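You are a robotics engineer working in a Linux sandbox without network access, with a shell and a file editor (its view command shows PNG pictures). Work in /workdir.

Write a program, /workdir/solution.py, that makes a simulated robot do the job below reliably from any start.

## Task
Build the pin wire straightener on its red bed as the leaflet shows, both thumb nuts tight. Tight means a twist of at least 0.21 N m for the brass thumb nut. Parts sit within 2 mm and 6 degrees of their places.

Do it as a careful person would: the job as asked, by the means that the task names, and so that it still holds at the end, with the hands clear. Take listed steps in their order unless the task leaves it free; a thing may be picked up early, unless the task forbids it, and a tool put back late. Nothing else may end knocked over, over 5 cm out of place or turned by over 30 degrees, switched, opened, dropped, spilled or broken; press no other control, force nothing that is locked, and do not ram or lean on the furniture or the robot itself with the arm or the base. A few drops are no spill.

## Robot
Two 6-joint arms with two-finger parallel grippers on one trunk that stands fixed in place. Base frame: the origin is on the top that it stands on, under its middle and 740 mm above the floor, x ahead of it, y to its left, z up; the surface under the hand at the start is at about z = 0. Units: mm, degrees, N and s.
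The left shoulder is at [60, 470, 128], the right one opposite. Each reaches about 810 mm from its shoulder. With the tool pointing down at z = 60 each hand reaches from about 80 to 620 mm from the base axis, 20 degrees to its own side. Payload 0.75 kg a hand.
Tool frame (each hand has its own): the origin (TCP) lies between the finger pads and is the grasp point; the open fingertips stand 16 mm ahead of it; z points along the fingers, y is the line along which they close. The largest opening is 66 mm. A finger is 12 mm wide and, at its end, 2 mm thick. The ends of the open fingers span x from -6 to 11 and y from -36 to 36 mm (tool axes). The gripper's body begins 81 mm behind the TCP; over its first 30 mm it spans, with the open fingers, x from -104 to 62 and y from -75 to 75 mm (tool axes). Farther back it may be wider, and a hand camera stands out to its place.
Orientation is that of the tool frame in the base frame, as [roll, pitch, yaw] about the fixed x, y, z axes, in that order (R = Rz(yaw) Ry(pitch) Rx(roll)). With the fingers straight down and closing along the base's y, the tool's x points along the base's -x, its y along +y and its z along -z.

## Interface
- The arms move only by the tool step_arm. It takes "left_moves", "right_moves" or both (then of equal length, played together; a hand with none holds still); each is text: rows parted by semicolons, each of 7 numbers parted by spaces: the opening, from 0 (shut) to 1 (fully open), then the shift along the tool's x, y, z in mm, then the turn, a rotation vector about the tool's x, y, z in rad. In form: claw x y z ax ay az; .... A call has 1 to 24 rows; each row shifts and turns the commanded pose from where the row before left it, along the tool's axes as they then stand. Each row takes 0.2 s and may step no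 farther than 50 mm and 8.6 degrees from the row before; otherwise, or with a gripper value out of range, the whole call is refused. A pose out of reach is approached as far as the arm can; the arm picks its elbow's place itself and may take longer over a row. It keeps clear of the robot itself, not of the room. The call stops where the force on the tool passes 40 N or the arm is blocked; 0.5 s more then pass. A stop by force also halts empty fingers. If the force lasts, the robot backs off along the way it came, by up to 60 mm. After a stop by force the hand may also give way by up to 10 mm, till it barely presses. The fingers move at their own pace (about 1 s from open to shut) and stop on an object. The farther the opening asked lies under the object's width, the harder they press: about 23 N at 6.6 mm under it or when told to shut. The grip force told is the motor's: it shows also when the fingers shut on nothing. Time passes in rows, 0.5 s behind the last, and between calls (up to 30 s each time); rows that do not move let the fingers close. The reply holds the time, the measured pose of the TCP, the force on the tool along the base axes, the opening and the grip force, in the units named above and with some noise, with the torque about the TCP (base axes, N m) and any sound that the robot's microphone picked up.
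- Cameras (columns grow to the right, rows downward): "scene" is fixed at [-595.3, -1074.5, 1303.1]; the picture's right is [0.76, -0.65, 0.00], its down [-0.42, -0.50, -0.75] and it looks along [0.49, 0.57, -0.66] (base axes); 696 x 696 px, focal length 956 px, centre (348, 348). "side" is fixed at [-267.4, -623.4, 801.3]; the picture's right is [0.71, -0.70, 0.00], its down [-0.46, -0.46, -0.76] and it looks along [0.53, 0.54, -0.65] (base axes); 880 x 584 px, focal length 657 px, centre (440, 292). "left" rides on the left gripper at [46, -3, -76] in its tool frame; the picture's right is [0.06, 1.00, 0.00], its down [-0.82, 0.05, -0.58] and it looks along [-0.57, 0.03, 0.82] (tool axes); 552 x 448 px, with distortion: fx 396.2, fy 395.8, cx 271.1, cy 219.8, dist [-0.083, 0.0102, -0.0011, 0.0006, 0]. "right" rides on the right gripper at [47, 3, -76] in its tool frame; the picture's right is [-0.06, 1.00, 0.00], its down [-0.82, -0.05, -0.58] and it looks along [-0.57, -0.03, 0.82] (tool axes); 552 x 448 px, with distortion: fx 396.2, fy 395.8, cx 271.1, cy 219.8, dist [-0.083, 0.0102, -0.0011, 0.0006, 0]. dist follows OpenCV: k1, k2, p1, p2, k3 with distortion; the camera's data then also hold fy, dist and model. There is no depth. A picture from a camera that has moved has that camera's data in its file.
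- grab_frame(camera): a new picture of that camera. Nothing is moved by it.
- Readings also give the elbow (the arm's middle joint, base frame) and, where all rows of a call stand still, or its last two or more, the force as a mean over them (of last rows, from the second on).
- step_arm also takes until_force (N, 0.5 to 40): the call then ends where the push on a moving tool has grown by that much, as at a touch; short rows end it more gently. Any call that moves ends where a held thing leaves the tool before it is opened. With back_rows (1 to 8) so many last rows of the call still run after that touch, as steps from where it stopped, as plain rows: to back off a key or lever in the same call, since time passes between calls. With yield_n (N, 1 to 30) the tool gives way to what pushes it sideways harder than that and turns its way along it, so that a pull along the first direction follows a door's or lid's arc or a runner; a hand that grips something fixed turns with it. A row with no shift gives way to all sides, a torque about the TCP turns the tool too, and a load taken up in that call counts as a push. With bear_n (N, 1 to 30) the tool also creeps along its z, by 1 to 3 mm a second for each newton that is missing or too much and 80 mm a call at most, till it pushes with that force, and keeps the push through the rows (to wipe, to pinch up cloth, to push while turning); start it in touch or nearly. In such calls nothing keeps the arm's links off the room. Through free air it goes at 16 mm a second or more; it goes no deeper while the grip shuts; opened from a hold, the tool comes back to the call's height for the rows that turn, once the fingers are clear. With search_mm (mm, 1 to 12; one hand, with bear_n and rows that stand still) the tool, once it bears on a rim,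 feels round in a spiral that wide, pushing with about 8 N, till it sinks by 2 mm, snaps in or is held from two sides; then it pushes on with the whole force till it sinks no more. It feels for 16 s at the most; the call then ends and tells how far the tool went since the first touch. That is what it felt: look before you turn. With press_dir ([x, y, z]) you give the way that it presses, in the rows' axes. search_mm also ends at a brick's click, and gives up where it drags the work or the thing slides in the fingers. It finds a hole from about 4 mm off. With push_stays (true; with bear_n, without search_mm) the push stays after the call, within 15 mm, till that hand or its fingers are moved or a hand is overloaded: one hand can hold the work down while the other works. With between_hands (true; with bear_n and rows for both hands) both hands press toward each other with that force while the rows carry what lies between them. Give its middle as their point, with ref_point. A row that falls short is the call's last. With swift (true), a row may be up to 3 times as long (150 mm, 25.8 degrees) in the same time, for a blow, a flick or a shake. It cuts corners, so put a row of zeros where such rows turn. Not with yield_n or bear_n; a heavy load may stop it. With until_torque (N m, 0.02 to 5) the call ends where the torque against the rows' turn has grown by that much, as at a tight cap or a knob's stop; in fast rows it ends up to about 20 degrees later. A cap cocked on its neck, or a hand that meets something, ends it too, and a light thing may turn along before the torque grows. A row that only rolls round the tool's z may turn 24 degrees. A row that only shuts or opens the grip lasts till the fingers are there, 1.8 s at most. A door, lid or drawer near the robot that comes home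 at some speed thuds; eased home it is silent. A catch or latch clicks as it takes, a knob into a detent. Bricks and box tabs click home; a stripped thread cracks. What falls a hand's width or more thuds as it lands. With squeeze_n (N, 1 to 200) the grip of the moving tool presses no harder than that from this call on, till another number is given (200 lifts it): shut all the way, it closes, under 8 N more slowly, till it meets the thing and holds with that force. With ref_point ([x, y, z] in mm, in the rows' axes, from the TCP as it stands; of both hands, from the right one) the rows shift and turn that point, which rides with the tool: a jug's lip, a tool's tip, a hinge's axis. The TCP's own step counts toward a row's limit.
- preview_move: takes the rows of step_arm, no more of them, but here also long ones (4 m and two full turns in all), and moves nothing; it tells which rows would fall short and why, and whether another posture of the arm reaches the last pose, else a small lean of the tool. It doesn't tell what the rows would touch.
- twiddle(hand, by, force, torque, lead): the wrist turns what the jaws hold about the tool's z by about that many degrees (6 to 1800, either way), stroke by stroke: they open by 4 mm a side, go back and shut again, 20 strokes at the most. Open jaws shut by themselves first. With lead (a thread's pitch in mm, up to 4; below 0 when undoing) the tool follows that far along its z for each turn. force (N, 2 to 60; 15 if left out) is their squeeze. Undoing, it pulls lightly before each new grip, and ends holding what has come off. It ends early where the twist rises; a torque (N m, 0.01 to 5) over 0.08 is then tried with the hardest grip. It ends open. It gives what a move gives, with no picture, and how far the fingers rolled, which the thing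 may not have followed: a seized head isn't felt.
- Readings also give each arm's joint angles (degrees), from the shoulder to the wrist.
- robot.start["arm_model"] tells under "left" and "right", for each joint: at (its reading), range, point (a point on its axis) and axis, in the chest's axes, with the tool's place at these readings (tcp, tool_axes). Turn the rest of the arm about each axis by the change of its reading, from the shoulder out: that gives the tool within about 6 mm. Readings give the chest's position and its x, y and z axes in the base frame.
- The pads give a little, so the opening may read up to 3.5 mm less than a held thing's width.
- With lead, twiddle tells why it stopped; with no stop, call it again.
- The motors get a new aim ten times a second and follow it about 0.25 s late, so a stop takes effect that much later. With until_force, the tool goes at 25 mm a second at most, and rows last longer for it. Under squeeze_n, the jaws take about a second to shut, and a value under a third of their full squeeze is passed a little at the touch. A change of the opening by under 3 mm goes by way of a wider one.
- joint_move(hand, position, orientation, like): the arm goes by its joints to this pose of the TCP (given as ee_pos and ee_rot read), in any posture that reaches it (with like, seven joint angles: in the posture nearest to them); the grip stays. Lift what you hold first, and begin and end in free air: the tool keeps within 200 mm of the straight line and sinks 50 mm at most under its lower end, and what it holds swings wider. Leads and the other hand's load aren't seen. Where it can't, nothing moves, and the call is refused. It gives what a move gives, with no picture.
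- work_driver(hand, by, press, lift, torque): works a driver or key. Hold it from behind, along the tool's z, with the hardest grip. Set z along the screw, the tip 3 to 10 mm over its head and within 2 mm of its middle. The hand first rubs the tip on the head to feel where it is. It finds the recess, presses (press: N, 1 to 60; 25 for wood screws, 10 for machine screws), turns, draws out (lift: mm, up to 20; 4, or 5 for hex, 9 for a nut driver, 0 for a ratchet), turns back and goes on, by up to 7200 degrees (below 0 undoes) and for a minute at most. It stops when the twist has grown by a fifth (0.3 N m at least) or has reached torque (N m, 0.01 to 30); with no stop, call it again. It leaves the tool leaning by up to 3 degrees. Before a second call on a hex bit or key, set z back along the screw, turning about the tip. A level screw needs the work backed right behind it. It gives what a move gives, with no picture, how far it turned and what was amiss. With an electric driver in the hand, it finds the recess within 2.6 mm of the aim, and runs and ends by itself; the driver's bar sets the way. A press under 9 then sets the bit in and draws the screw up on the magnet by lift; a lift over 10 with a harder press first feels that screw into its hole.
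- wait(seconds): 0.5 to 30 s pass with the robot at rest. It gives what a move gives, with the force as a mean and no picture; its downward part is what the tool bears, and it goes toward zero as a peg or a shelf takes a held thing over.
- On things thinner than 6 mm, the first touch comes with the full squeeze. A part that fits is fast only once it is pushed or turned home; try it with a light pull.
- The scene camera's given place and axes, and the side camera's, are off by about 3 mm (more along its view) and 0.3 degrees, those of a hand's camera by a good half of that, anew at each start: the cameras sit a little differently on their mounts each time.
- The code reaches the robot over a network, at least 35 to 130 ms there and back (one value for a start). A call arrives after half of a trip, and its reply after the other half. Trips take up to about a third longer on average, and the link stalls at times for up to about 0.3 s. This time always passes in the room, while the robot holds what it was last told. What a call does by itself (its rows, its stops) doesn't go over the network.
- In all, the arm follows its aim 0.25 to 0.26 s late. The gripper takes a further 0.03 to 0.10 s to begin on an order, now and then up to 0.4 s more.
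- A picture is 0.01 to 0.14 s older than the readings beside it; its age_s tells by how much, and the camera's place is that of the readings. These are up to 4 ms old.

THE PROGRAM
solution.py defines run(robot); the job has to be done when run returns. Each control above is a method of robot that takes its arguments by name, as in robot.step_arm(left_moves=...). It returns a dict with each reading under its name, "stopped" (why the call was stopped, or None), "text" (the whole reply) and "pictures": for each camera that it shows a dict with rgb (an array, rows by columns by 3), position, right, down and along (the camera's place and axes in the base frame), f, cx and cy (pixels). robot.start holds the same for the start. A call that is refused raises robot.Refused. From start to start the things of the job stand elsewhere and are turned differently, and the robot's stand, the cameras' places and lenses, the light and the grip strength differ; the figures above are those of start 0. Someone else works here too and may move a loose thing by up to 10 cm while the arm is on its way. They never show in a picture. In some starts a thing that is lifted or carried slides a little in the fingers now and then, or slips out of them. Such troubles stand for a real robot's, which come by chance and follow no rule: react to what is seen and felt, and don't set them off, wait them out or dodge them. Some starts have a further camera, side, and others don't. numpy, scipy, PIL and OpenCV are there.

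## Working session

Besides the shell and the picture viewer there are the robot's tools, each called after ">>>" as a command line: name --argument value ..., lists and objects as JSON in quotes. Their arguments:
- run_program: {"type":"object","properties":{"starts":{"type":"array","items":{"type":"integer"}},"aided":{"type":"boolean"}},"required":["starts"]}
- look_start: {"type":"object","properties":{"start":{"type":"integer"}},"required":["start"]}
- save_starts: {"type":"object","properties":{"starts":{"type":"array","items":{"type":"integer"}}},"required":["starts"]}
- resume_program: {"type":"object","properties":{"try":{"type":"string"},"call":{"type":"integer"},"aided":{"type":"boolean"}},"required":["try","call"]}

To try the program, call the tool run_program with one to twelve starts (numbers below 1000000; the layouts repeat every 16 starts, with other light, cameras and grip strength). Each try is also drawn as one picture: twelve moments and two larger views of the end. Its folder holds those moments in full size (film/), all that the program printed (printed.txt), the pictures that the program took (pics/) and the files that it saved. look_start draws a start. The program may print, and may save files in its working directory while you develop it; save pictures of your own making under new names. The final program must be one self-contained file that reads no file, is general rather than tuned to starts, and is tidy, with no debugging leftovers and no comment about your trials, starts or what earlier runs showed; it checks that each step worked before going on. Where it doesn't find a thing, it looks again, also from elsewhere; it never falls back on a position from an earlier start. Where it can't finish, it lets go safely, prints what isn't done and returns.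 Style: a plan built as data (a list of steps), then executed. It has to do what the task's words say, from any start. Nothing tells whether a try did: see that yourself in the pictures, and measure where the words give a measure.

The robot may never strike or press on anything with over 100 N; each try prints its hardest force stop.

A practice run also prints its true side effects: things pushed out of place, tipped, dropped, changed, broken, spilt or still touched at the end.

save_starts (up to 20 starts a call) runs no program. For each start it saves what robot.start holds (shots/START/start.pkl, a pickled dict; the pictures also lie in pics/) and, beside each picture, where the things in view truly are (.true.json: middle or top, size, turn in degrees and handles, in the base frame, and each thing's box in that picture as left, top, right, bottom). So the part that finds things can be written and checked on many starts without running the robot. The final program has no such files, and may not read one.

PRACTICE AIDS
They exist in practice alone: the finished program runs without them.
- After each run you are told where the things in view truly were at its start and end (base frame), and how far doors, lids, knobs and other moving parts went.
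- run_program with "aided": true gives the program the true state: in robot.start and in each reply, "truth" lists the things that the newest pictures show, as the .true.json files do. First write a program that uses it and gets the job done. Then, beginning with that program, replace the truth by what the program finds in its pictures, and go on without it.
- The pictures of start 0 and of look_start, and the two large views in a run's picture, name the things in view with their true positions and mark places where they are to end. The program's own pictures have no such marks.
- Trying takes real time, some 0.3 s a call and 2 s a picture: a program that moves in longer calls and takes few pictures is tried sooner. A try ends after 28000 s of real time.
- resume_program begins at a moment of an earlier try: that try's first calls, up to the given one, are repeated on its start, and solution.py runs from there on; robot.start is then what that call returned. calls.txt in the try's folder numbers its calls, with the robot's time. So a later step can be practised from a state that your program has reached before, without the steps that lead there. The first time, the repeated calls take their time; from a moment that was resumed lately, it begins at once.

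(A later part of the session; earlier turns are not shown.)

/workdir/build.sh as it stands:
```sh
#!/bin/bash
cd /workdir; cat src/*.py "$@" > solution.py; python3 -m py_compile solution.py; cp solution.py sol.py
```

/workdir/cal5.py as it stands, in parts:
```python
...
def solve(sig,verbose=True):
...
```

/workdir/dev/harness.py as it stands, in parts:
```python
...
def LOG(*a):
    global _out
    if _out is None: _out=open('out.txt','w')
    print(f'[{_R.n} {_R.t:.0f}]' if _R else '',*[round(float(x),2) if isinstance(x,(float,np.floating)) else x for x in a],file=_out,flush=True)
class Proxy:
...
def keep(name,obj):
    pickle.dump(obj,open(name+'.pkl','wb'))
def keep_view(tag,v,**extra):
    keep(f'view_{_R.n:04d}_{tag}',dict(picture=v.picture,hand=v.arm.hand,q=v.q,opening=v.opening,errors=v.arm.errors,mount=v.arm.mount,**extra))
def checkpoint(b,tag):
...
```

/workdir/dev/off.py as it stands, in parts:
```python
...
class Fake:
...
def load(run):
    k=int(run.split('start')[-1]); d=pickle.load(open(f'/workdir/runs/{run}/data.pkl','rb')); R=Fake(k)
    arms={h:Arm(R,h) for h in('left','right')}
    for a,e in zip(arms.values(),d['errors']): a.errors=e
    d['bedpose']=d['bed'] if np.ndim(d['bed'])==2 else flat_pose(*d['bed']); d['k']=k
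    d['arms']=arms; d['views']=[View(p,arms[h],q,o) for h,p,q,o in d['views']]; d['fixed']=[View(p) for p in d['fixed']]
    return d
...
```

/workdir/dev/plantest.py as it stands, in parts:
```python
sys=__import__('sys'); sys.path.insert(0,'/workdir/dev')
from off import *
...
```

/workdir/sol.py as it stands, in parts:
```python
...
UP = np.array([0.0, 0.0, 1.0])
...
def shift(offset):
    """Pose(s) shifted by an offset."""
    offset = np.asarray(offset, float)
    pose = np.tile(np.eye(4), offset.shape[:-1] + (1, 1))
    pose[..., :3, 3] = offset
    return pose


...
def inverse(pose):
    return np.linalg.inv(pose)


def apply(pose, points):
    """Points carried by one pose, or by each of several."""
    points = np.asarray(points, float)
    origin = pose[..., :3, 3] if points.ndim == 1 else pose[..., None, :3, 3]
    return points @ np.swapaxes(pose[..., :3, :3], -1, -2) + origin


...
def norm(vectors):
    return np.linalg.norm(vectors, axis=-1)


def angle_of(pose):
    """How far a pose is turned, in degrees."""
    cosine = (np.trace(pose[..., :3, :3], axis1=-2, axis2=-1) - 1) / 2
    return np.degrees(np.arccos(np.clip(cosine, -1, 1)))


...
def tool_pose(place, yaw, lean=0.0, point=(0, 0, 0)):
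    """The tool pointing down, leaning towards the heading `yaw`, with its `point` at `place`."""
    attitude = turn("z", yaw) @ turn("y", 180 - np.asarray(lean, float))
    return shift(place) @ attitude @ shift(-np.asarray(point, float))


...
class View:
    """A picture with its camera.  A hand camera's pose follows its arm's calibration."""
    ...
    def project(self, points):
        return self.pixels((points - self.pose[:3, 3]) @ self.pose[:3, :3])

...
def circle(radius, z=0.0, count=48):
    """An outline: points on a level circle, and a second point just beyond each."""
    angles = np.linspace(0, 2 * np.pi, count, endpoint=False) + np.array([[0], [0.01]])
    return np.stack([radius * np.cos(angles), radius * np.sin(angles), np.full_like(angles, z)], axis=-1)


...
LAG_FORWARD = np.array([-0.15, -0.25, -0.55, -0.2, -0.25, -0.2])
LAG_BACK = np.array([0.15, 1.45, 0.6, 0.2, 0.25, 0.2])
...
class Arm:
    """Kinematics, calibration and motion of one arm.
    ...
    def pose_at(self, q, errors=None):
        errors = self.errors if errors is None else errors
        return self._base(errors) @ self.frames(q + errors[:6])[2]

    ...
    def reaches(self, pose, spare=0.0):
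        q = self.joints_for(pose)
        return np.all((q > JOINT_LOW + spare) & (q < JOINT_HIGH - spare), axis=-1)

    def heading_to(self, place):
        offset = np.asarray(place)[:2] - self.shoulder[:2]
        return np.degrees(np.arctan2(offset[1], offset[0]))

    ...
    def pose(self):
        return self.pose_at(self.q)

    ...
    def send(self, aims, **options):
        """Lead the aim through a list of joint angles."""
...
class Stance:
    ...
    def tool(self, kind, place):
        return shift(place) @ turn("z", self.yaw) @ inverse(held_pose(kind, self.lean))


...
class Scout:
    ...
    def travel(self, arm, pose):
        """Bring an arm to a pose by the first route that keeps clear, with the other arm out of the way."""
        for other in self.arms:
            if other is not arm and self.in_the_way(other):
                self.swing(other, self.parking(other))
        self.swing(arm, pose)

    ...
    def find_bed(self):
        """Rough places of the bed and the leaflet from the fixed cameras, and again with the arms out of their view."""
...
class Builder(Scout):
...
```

```bash
cd /workdir; grep -A100 STEP runs/007_start14/out.txt | cut -c1-200; grep -A100 STEP runs/007_start0/out.txt | cut -c1-200; cat >> dev/off.py <<'EOF'
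_F=None
def getview(path):
    global _F
    d=pickle.load(open(path,'rb')); _F=_F or Fake(0); a=Arm(_F,d['hand']); a.errors=d['errors']; a.mount=d['mount']
    a.shoulder=d.get('shoulder',a.shoulder); a.links=d.get('links',a.links)
    v=View(d['picture'],a,d['q'],d['opening']); v.d=d; return v
def crop(v,c,k=3,size=(300,300),marks=(),gain=1):
    M=np.array([[k,0,size[0]/2-k*c[0]],[0,k,size[1]/2-k*c[1]]],float); im=cv2.warpAffine(np.clip(v.picture['rgb']*float(gain),0,255).astype(np.uint8),M,size,flags=cv2.INTER_CUBIC)
    for P,col in marks:
        for q in v.project(P): cv2.circle(im,tuple((M@[*q,1]).round().astype(int).tolist()),1,col,-1)
    return im
def sheet(ims,cols,name='v/a.png'):
    ims=list(ims)+[ims[0]*0]*(-len(ims)%cols); cv2.imwrite('/workdir/'+name,np.vstack([np.hstack(ims[i:i+cols]) for i in range(0,len(ims),cols)])[...,::-1])
EOF
sed -i "s/mount=v.arm.mount,/mount=v.arm.mount,shoulder=v.arm.shoulder,links=v.arm.links,/" dev/harness.py
cat > /tmp/a.py <<'EOF'
sys=__import__('sys'); sys.path.insert(0,'/workdir/dev')
from off import *
ims=[]
for f in sorted(glob.glob('runs/007_start14/view*'))+sorted(glob.glob('runs/007_start0/view*')):
    v=getview(f); P=v.d['part'] if 'part' in v.d else v.tool@v.d['held']
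    mk=[(apply(P,circle(3.8,0,16)[0]),(255,0,255)),(apply(P,circle(5,-52,16)[0]),(0,255,0))]
    im=crop(v,v.project(apply(P,[0,0,-20])),1.6,(320,400),mk,1.3); cv2.putText(im,f.split('view_')[1][:10],(3,15),0,.5,(255,255,0)); ims.append(im)
sheet(ims,5)
EOF
python3 /tmp/a.py
```

```text
[97 172] STEP axle at (17.5, -56) [374.63 152.12  60.  ] [('left', np.float64(25.0), np.float64(342.8527003688844), np.float64(7.9)), ('left', np.float64(25.0), np.float64(292.2089328406253), np.float
[97 172]   swing left [348.35 160.22 107.03] 0 0.0 25.0
[100 180]   sight axle [377.41 152.31  60.  ] [ 1.53  0.2   0.   -0.  ] 0.8
[101 182]    steer 0 [-0.5   0.17  0.9 ] 0.24 [-0.1  -0.24  0.22  0.25 -0.13 -0.21] [-0.15 -0.25  0.6   0.2   0.25 -0.2 ]
[102 184]    steer 0 [ 0.02 -0.36 -0.37] 0.17 [-0.07  0.04  0.07  0.25 -0.18 -0.19] [-0.15 -0.25  0.53 -0.2   0.25  0.2 ]
[106 187]   grip 8.7 30.3 [-1.1   0.15 -0.14]
[109 190]   swing left [340.47 -95.35  89.77] 0 0.0 20.0
[113 195]    steer 0 [ 1.23 -1.34  4.61] 0.72 [ 0.1  -0.41  0.07 -0.2  -0.33  0.4 ] [-0.06  1.45 -0.55  0.2   0.25 -0.2 ]
[114 196]    steer 1 [ 0.11 -0.91  0.55] 0.32 [-0.15  0.36 -0.81  0.41  0.58 -0.49] [-0.15  1.45 -0.55  0.2   0.25 -0.2 ]
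[115 197]    steer 0 [-2.17 -0.81 -1.68] 0.48 [-0.16  0.35 -0.43 -0.16  0.42  0.22] [ 0.14 -0.25  0.23 -0.2   0.25  0.2 ]
[116 198]    steer 1 [ 0.39 -0.03 -0.42] 0.39 [-0.1  -0.02  0.14  0.38 -0.21 -0.04] [ 0.15 -0.25  0.6   0.2  -0.25 -0.2 ]
[117 199]    steer 2 [ 0.57 -1.6   2.78] 0.5 [ 0.   -0.13 -0.16 -0.05 -0.16 -0.18] [ 0.15  0.17 -0.55 -0.2   0.25  0.12]
[118 200]    steer 3 [-1.14  0.96  0.43] 0.41 [ 0.02 -0.13  0.08 -0.19  0.3  -0.15] [0.12 1.45 0.6  0.17 0.25 0.2 ]
[119 201]    steer 4 [1.12 0.88 0.46] 0.33 [ 0.01  0.02 -0.18  0.37  0.27 -0.21] [ 0.07  1.43 -0.55  0.2  -0.25  0.2 ]
[120 202]    steer 5 [-1.73 -0.81 -2.7 ] 0.43 [-0.01  0.05  0.46 -0.51 -0.54  0.34] [ 0.07  1.04  0.6  -0.2  -0.25  0.2 ]
[121 202]    steer 6 [-0.66  2.01 -2.62] 0.44 [ 0.02 -0.02  0.41  0.04  0.04 -0.01] [ 0.06  0.56 -0.55  0.2   0.25 -0.2 ]
[124 205]   down 17.0 [-0.93  0.43 -0.24] [1.1, -1.7, 3.0]
[125 206]   down 12.0 [-0.94  0.22  1.65] [0.3, -0.8, 1.0]
[126 208]   down 3.0 [-0.26 -0.42  2.05] [-1.4, 1.2, 5.7]
[127 210]   push -2.0 [ 342.88 -102.34    4.62] [-0.8, 0.8, 13.6]
[128 212]   push -8.0 [ 343.11 -102.54    4.48] [-1.8, 2.5, 17.1]
[135 218] STEP axle at (-17.5, -28) [376.2  194.09  60.  ] [('left', np.float64(10.0), np.float64(335.3527003688844), np.float64(6.0)), ('left', np.float64(10.0), np.float64(292.2089328406253), np.flo
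[135 218]   swing left [367.6  198.03 110.15] 2 0.0 8.8
[138 223]   sight axle [377.84 194.1   60.  ] [ 0.39  0.01 -0.   -0.  ] 0.95
[139 225]    steer 0 [ 1.8  -1.03  5.67] 0.43 [ 0.   -0.36 -0.63  0.12  0.59  0.05] [-0.15 -0.25 -0.55 -0.2   0.25  0.2 ]
[140 226]    steer 1 [-1.3   0.33 -1.25] 0.2 [-0.02 -0.02  0.26 -0.14 -0.11 -0.02] [-0.13  1.45  0.6  -0.2  -0.25  0.05]
[141 226]    steer 2 [ 1.16 -0.32 -0.38] 0.29 [-0.01  0.23 -0.24  0.21  0.05  0.11] [-0.06  1.45 -0.55  0.2   0.16 -0.04]
[142 227]    steer 3 [0.08 0.32 2.55] 0.26 [-0.01 -0.35 -0.02  0.12  0.17 -0.21] [-0.02 -0.25  0.6  -0.2  -0.17 -0.2 ]
[143 229]    steer 0 [-0.59  0.48 -1.3 ] 0.21 [ 0.    0.    0.28 -0.01 -0.28  0.2 ] [-0.15 -0.25 -0.55 -0.2   0.25  0.2 ]
[147 232]   grip 8.4 30.1 [-1.22  0.65 -0.57]
[150 235]   swing left [307.32 -71.35  88.75] 0 0.0 20.0
[154 240]    steer 0 [-1.38 -1.42  3.58] 0.72 [-0.37 -0.6   0.5   0.51 -0.44 -0.69] [-0.15  1.45 -0.55  0.2   0.25 -0.2 ]
[155 241]    steer 1 [0.28 0.12 0.49] 0.26 [ 0.08 -0.26  0.41 -0.13 -0.31  0.27] [ 0.15  1.45 -0.55 -0.2   0.25  0.2 ]
[156 243]    steer 0 [ 0.03  0.1  -0.29] 0.34 [ 0.12  0.21 -0.35 -0.29  0.3   0.04] [-0.04  1.45 -0.55  0.2   0.25 -0.2 ]
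[159 245]   down 17.0 [-0.93  0.85 -0.38] [-3.3, 5.5, -0.2]
[160 247]   down 12.0 [-0.09 -0.11 -0.34] [1.0, 0.2, 2.4]
[161 248]   down 3.0 [ 0.16 -0.77  2.06] [0.2, 0.1, 2.7]
[162 250]   push -2.0 [307.83 -72.59   4.77] [0.0, 0.1, 10.6]
[163 252]   push -8.0 [308.55 -74.49   3.04] [-0.5, 1.1, 15.8]
[170 258] STEP axle at (17.5, 0) [377.77 236.06  60.  ] [('left', np.float64(10.0), np.float64(335.3527003688844), np.float64(5.9)), ('left', np.float64(10.0), np.float64(299.7089328406253), np.float6
[170 258]   swing left [369.17 240.   110.15] 0 -0.9 8.0
[173 263]   sight axle [365.05 248.56  60.  ] [-0.22 -0.    0.    0.  ] 0.59
[174 265]    steer 0 [ 1.07 -0.56  0.98] 0.45 [-0.16 -0.05 -0.09  0.44 -0.13 -0.57] [-0.15  1.45 -0.55  0.2   0.25 -0.2 ]
[175 266]    steer 1 [-0.99  0.57 -1.4 ] 0.35 [ 0.06  0.1   0.12 -0.19  0.06  0.04] [ 0.15  1.35  0.6  -0.2   0.19  0.2 ]
[176 267]    steer 2 [ 2.7  -0.52  2.81] 0.57 [ 0.04 -0.09 -0.43  0.33  0.09  0.12] [-0.04  0.07 -0.55  0.2  -0.13 -0.05]
[177 268]    steer 3 [ 0.39 -0.65  0.52] 0.17 [-0.01  0.02 -0.13 -0.06  0.02 -0.11] [-0.06  1.09  0.6  -0.2  -0.24 -0.2 ]
[178 270]    steer 0 [-0.93 -0.82  1.64] 0.42 [ 0.06 -0.25 -0.04 -0.6   0.23  0.45] [-0.15 -0.25 -0.55 -0.2   0.25  0.2 ]
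[179 270]    steer 1 [ 2.33 -0.05  0.28] 0.35 [ 0.12  0.11 -0.17  0.22 -0.25 -0.09] [-0.15  1.45  0.05  0.2  -0.25 -0.2 ]
[180 271]    steer 2 [-1.94  0.62  0.11] 0.48 [-0.23 -0.09  0.04  0.29  0.5  -0.45] [-0.15 -0.07  0.6  -0.2   0.25  0.2 ]
[184 274]   grip 0.2 23.9 [-3.8  -0.06 -0.12]
[133 242] STEP axle at (17.5, -56) [328.31 209.24  60.  ] [('left', np.float64(-5.0), np.float64(-44.1449026037333), np.float64(5.2)), ('left', np.float64(-5.0), np.float64(150.4932158830837), np.floa
[133 242]   swing left [334.92 202.82 109.4 ] 0 0.0 25.0
[136 249]   sight axle [327.31 209.15  60.  ] [ 0.26 -0.09 -0.   -0.  ] 0.29
```

View /workdir/v/a.png

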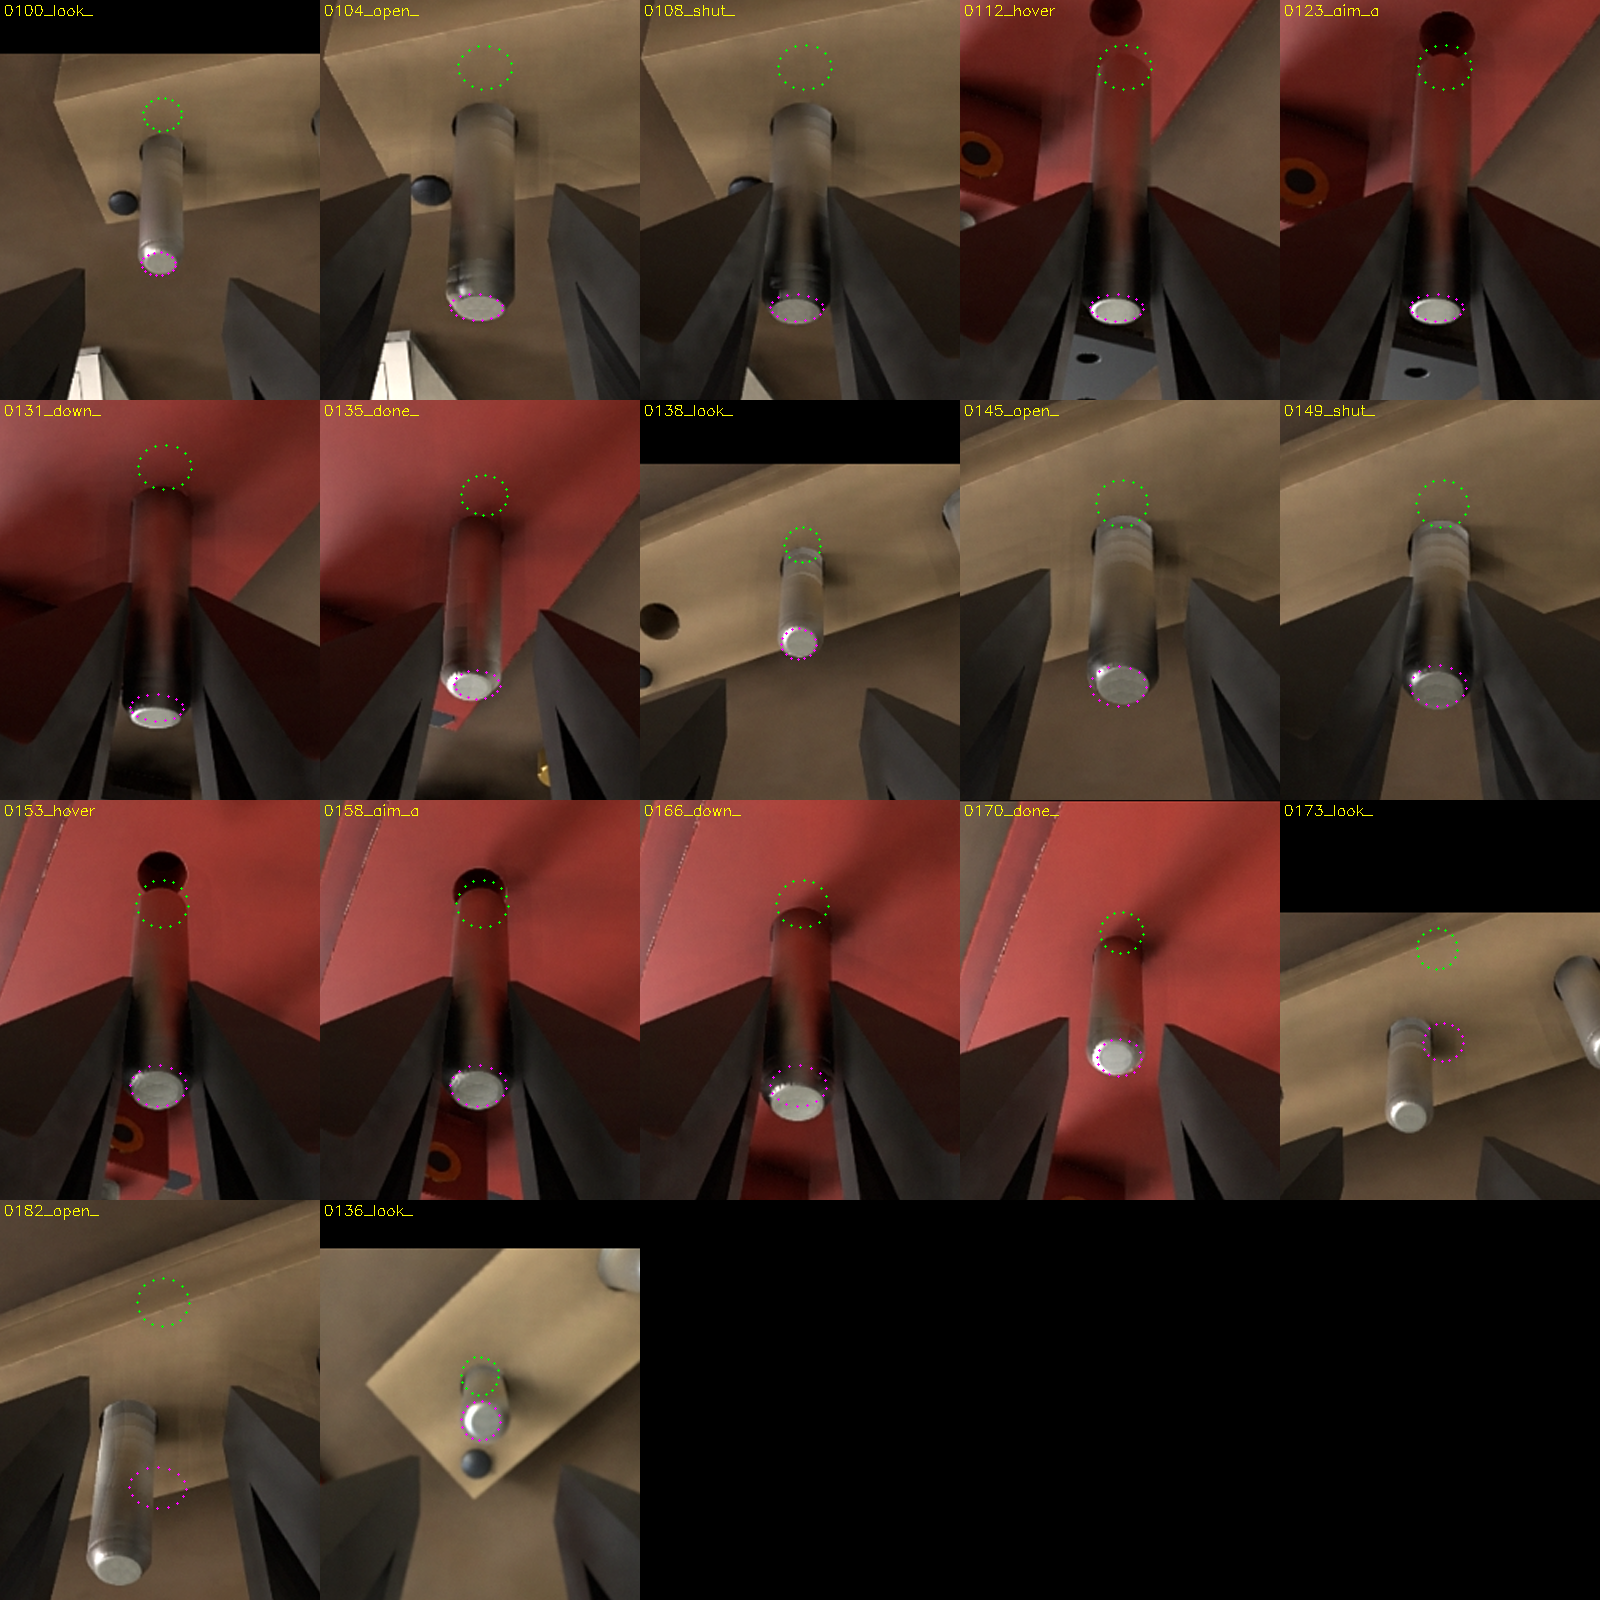

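```bash
cd /workdir
cat > dev/t_servo.py <<'EOF'
def jac(arm,point):
    T0=arm.pose; Ts=arm.pose_at(arm.q+np.eye(6)*0.01)
    return np.column_stack([(apply(Ts,point)-apply(T0,point)),np.degrees(Rotation.from_matrix(Ts[:,:3,:3]@T0[:3,:3].T).as_rotvec())]).T/0.01
SUB=np.array(list(itertools.product((0,1),repeat=6)),bool)
def step(arm,pose,point,mode,rows,zs,D):
    e=np.append(apply(pose,point)-apply(arm.pose,point),np.degrees(Rotation.from_matrix(pose[:3,:3]@arm.pose[:3,:3].T).as_rotvec()))
    J=jac(arm,point); W=1/np.array([.25,.25,zs,.6,.6,.6]); A=J*W[:,None]; b=e*W
    if mode=='sub':
        best=None
        for m in SUB:
            dq=np.zeros(6); dq[m]=np.linalg.solve(A[:,m].T@A[:,m]+np.eye(m.sum())*1.0,A[:,m].T@b)
            slack=np.where(dq>0,arm.lag-LAG_FORWARD,arm.lag-LAG_BACK)*m
            sig=(0.02+0.1*np.abs(slack)+0.08*np.abs(dq))*m
            c=((A@dq-b)**2).sum()+((A*sig)**2).sum()
            if best is None or c<best[0]: best=(c,dq,slack)
        _,dq,slack=best; d=dq+0.85*slack
    elif mode=='plain':
        dq=np.linalg.solve(A.T@A+np.eye(6),A.T@b); d=dq
    else:
        dq=np.linalg.solve(A.T@A+np.eye(6),A.T@b); d=dq+0.6*np.where(dq>0,arm.lag-LAG_FORWARD,arm.lag-LAG_BACK)*np.clip(np.abs(dq)/0.15,0,1)
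    q0,l0=arm.q.copy(),arm.lag.copy(); a0=q0-l0
    arm.send([a0+d*(i+1)/rows for i in range(rows)])
    D.append(dict(q0=q0,lag=l0,d=d,dq=dq,q1=arm.q.copy(),rows=rows,mode=mode,e=e,J=J,hand=arm.hand,t=_R.t))
def run(robot):
    global _R
    _R=robot=Proxy(robot); b=Builder(robot); b.find_bed(); rng=np.random.default_rng(int(abs(robot.start['left_ee_pos'][0])*10)); D=[]; RES=[]
    point=np.array([3,0,30.]); a=b.arms[0]
    for trial in range(36):
        if trial==24: a=b.arms[1]
        x,y,lean=[(310,-60,15),(300,60,0),(320,220,0),(330,-100,25)][rng.integers(4)]
        y*=a.side; yaw=a.heading_to([x,y])+rng.uniform(-30,30); P=np.array([x,y,110.])+rng.normal(size=3)*8
        T=lambda h: tool_pose(P+UP*h,yaw,lean,point)
        if not a.reaches(T(60),2): continue
        b.travel(a,shift([-30,40*a.side,0])@T(60)); b.travel(a,T(20))
        mode,rows=[('sub',1),('sub',3),('plain',1),('plain',3),('half',1),('half',3)][trial%6]; E=[]
        miss=lambda: apply(a.pose,point)-P
        for h in(13,9,6,3.5,2.5,2,2,2):
            step(a,T(min(h,miss()[2]) if miss()[2]>1.5 else h),point,mode,rows,1.0,D); E.append(norm(miss()[:2]))
            if h<3 and E[-1]<0.35: break
        z0=miss()[2]; step(a,T(z0-4),point,mode,rows,0.5,D)
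        RES.append((mode,rows,E,norm(miss()[:2]),z0,miss()[2]-z0,angle_of(inverse(T(0))@a.pose))); LOG(mode,rows,(x,y,lean),np.array(E),*RES[-1][3:])
    keep('servo',(D,RES))
EOF
./build.sh dev/harness.py dev/t_servo.py
```

```text
(no output)
```

>>> run_program --starts '[2,4]'

```text
start 2: the program ran to its end; ended at 361 s after 324 calls; force stops 0; side effects: none; picture: runs/008_start2/film.png
truly, at the start (base frame, mm): roller axle middle [380.0, 424.0, 34.0], turned -90.0 degrees; brass spacer middle [256.0, 493.0, 5.0], turned -143.0 degrees; grooved roller middle [262.0, 201.0, 9.0], turned -12.0 degrees; roller axle middle [380.0, 382.0, 34.0], turned -90.0 degrees; brass spacer middle [458.0, 102.0, 5.0], turned 75.0 degrees; grooved roller middle [279.0, -152.0, 9.0], turned 108.0 degrees; roller axle middle [380.0, 340.0, 34.0], turned -90.0 degrees; brass spacer middle [251.0, -41.0, 5.0], turned -76.0 degrees; grooved roller middle [241.0, -311.0, 9.0], turned 168.0 degrees; roller axle middle [380.0, 298.0, 34.0], turned -90.0 degrees; brass spacer middle [459.0, 47.0, 5.0], turned -143.0 degrees; grooved roller middle [181.0, -13.0, 9.0], turned 26.0 degrees; roller axle middle [380.0, 256.0, 34.0], turned -90.0 degrees; brass spacer middle [108.0, 204.0, 5.0], turned -74.0 degrees; grooved roller middle [305.0, -219.0, 9.0], turned -86.0 degrees; black bridge plate middle [400.0, -230.0, 21.0], turned -90.0 degrees
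truly, at the end (base frame, mm): roller axle middle [380.0, 424.0, 34.0], turned -90.0 degrees; brass spacer middle [256.0, 493.0, 5.0], turned -143.0 degrees; grooved roller middle [262.0, 201.0, 9.0], turned -12.0 degrees; roller axle middle [380.0, 382.0, 34.0], turned -90.0 degrees; brass spacer middle [458.0, 102.0, 5.0], turned 75.0 degrees; grooved roller middle [279.0, -152.0, 9.0], turned 108.0 degrees; roller axle middle [380.0, 340.0, 34.0], turned -90.0 degrees; brass spacer middle [251.0, -41.0, 5.0], turned -76.0 degrees; grooved roller middle [241.0, -311.0, 9.0], turned 168.0 degrees; roller axle middle [380.0, 298.0, 34.0], turned -90.0 degrees; brass spacer middle [459.0, 47.0, 5.0], turned -143.0 degrees; grooved roller middle [181.0, -13.0, 9.0], turned 26.0 degrees; roller axle middle [380.0, 256.0, 34.0], turned -90.0 degrees; brass spacer middle [108.0, 204.0, 5.0], turned -74.0 degrees; grooved roller middle [305.0, -219.0, 9.0], turned -86.0 degrees; black bridge plate middle [400.0, -230.0, 21.0], turned -90.0 degrees

start 4: the program ran to its end; ended at 406 s after 340 calls; force stops 0; side effects: none; picture: runs/008_start4/film.png
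truly, at the start (base frame, mm): roller axle middle [380.0, 374.0, 34.0], turned -90.0 degrees; brass spacer middle [262.0, 135.0, 5.0], turned 112.0 degrees; grooved roller middle [336.0, -408.0, 9.0], turned -85.0 degrees; roller axle middle [380.0, 332.0, 34.0], turned -90.0 degrees; brass spacer middle [115.0, 186.0, 5.0], turned -49.0 degrees; grooved roller middle [241.0, -200.0, 9.0], turned -64.0 degrees; roller axle middle [380.0, 290.0, 34.0], turned -90.0 degrees; brass spacer middle [226.0, 221.0, 5.0], turned -137.0 degrees; grooved roller middle [112.0, -78.0, 9.0], turned -153.0 degrees; roller axle middle [380.0, 248.0, 34.0], turned -90.0 degrees; brass spacer middle [337.0, 230.0, 5.0], turned 16.0 degrees; grooved roller middle [249.0, 25.0, 9.0], turned 130.0 degrees; roller axle middle [380.0, 206.0, 34.0], turned -90.0 degrees; brass spacer middle [306.0, 291.0, 5.0], turned -134.0 degrees; grooved roller middle [314.0, -173.0, 9.0], turned 2.0 degrees; black bridge plate middle [400.0, -280.0, 21.0], turned -90.0 degrees
truly, at the end (base frame, mm): roller axle middle [380.0, 374.0, 34.0], turned -90.0 degrees; brass spacer middle [262.0, 135.0, 5.0], turned 112.0 degrees; grooved roller middle [336.0, -408.0, 9.0], turned -85.0 degrees; roller axle middle [380.0, 332.0, 34.0], turned -90.0 degrees; brass spacer middle [115.0, 186.0, 5.0], turned -49.0 degrees; grooved roller middle [241.0, -200.0, 9.0], turned -64.0 degrees; roller axle middle [380.0, 290.0, 34.0], turned -90.0 degrees; brass spacer middle [226.0, 221.0, 5.0], turned -137.0 degrees; grooved roller middle [112.0, -78.0, 9.0], turned -153.0 degrees; roller axle middle [380.0, 248.0, 34.0], turned -90.0 degrees; brass spacer middle [337.0, 230.0, 5.0], turned 16.0 degrees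; grooved roller middle [249.0, 25.0, 9.0], turned 130.0 degrees; roller axle middle [380.0, 206.0, 34.0], turned -90.0 degrees; brass spacer middle [306.0, 291.0, 5.0], turned -134.0 degrees; grooved roller middle [314.0, -173.0, 9.0], turned 2.0 degrees; black bridge plate middle [400.0, -280.0, 21.0], turned -90.0 degrees
```

```bash
cd /workdir; ls; wc -l src/*.py dev/*.py; ls runs | tail -20; cat runs/008_start2/out.txt | tail -60
```

```text
__pycache__
build.sh
cal1.py
cal2.py
cal3.py
cal4.py
cal5.py
cal6.py
cal7.py
cal8.py
dev
ed.py
fr1.py
fr2.py
fr3.py
kin0.py
lm.pkl
mont.py
obs_003_start0.pkl
obs_003_start4.pkl
obs_003_start9.pkl
pics
runs
shots
sol.py
solution.py
src
start0
top.py
v
  144 src/10_core.py
  137 src/15_view.py
  195 src/20_arm.py
  143 src/35_find.py
   65 src/37_calib.py
  185 src/40_bench.py
  217 src/50_survey.py
  135 src/60_build.py
   35 dev/collect.py
   38 dev/harness.py
   42 dev/off.py
   15 dev/plantest.py
    9 dev/t_all.py
   42 dev/t_servo.py
    8 dev/t_survey.py
 1410 total
002_start0
003_start0
003_start4
003_start9
004_start0
005_start0
005_start13
005_start14
005_start6
006_start0
006_start13
006_start14
006_start6
007_start0
007_start14
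008_start2
008_start4
[119 134]   swing left [303.18 -60.92 138.79] 0 0.0 25.0
[129 146] sub 3 (310, -60, 15) [0.76 2.29 1.69 0.68 2.99 2.23 2.64 1.96] 1.12 3.75 -2.46 2.24
[129 146]   swing left [278.89 -21.68 202.34] 0 0.0 25.0
[130 148]   swing left [308.89 -61.68 162.34] 0 0.0 25.0
[140 156] plain 1 (310, -60, 15) [2.27 0.22 0.32 0.25 0.45 0.7  1.07 0.94] 0.91 -4.31 -3.79 1.24
[140 156]   swing left [269.77 109.41 201.27] 0 0.0 25.0
[141 158]   swing left [299.77  69.41 161.27] 0 0.0 25.0
[148 166] plain 3 (300, 60, 0) [4.1  1.81 1.07 0.9  0.16] 0.43 -0.68 -6.91 0.71
[148 166]   swing left [286.24  82.97 201.56] 0 0.0 25.0
[149 168]   swing left [316.24  42.97 161.56] 0 0.0 25.0
[159 176] half 1 (300, 60, 0) [0.38 0.31 0.56 0.61 0.67 0.77 1.37 0.73] 2.05 1.7 -1.14 0.38
[159 176]   swing left [298.83 -41.99 198.36] 0 0.0 25.0
[160 178]   swing left [328.83 -81.99 158.36] 0 0.0 25.0
[170 190] half 3 (330, -100, 25) [1.66 1.44 1.29 1.09 2.03 1.06 1.22 0.5 ] 1.5 2.59 -6.25 0.88
[170 190]   swing left [300.2  -43.71 195.82] 0 0.0 25.0
[171 192]   swing left [330.2  -83.71 155.82] 0 0.0 25.0
[181 200] sub 1 (330, -100, 25) [1.1  0.81 0.49 0.65 0.6  1.17 1.8  0.24] 0.16 7.13 -2.83 1.66
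[181 200]   swing left [281.62 -18.21 199.41] 0 0.0 25.0
[182 202]   swing left [311.62 -58.21 159.41] 0 0.0 25.0
[192 213] sub 3 (310, -60, 15) [1.23 1.29 1.01 1.24 1.01 1.93 1.89 1.37] 0.41 3.64 -3.02 1.56
[192 213]   swing left [298.49 -40.27 188.77] 0 0.0 25.0
[193 216]   swing left [328.49 -80.27 148.77] 0 0.0 25.0
[200 224] plain 3 (330, -100, 25) [1.76 1.54 0.44 1.52 0.14] 1.59 2.08 -4.15 0.86
[200 224]   swing left [273.31 102.37 199.46] 0 0.0 25.0
[201 226]   swing left [303.31  62.37 159.46] 0 0.0 25.0
[211 235] half 1 (300, 60, 0) [2.22 1.66 0.96 0.59 0.93 0.4  0.64 0.59] 1.38 2.58 -0.42 0.45
[211 235]   swing left [299.9 440.1 260. ] 0 0.0 25.0
[212 238]   swing right [288.38  15.81 184.3 ] 0 0.0 25.0
[213 242]   swing right [318.38  55.81 144.3 ] 0 0.0 25.0
[223 250] sub 1 (310, 60, 15) [1.13 0.86 0.8  0.38 0.56 1.17 0.65 1.63] 0.64 0.37 -6.51 3.0
[223 250]   swing right [ 276.53 -116.85  207.44] 0 0.0 25.0
[224 252]   swing right [306.53 -76.85 167.44] 0 0.0 25.0
[232 262] sub 3 (300, -60, 0) [1.81 0.64 0.79 1.06 0.49 0.35] 0.26 2.43 -3.16 3.42
[232 262]   swing right [302.6   48.47 212.38] 0 0.0 25.0
[233 264]   swing right [332.6   88.47 172.38] 0 0.0 25.0
[243 272] plain 1 (330, 100, 25) [2.16 0.99 0.75 0.89 1.27 1.57 0.42 0.9 ] 1.04 1.7 -2.17 1.0
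[243 272]   swing right [294.66  35.26 187.14] 0 0.0 25.0
[244 274]   swing right [324.66  75.26 147.14] 0 0.0 25.0
[253 284] plain 3 (330, 100, 25) [2.92 1.29 0.8  0.88 0.5  0.74 0.32] 1.81 -7.06 -6.43 1.41
[253 284]   swing right [ 286.53 -264.27  214.06] 0 0.0 25.0
[254 287]   swing right [ 316.53 -224.27  174.06] 0 0.0 25.0
[261 293] half 1 (320, -220, 0) [2.44 1.22 0.5  1.88 0.34] 0.42 2.53 -2.52 0.25
[261 293]   swing right [281.12  19.15 195.38] 0 0.0 25.0
[262 296]   swing right [311.12  59.15 155.38] 0 0.0 25.0
[272 308] half 3 (310, 60, 15) [0.71 0.82 0.71 0.87 1.12 0.87 0.45 1.9 ] 0.43 4.21 -3.02 0.35
[272 308]   swing right [302.01  54.56 182.42] 0 0.0 25.0
[273 309]   swing right [332.01  94.56 142.42] 0 0.0 25.0
[283 317] sub 1 (330, 100, 25) [0.85 0.29 1.08 0.86 0.52 0.41 2.08 2.15] 0.67 1.39 -4.28 2.23
[283 317]   swing right [284.4   18.44 203.36] 0 0.0 25.0
[284 319]   swing right [314.4   58.44 163.36] 0 0.0 25.0
[294 331] sub 3 (310, 60, 15) [1.96 1.15 1.59 1.4  3.2  0.83 2.07 2.95] 1.15 3.38 -10.17 3.01
[294 331]   swing right [273.08 -94.93 196.29] 0 0.0 25.0
[295 333]   swing right [303.08 -54.93 156.29] 0 0.0 25.0
[305 341] plain 1 (300, -60, 0) [4.6  0.31 0.64 0.83 0.46 0.6  1.2  0.3 ] 0.55 2.0 -1.71 0.18
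[305 341]   swing right [ 268.94 -103.96  209.64] 0 0.0 25.0
[306 343]   swing right [298.94 -63.96 169.64] 0 0.0 25.0
[316 351] half 1 (300, -60, 0) [2.11 1.52 0.72 0.81 0.57 0.76 0.44 0.61] 0.69 2.83 -1.41 0.3
[316 351]   swing right [269.23 -91.43 189.47] 0 0.0 25.0
[317 353]   swing right [299.23 -51.43 149.47] 0 0.0 25.0
[324 361] half 3 (300, -60, 0) [1.28 0.63 0.87 0.85 0.26] 0.49 3.14 -3.61 0.33
```

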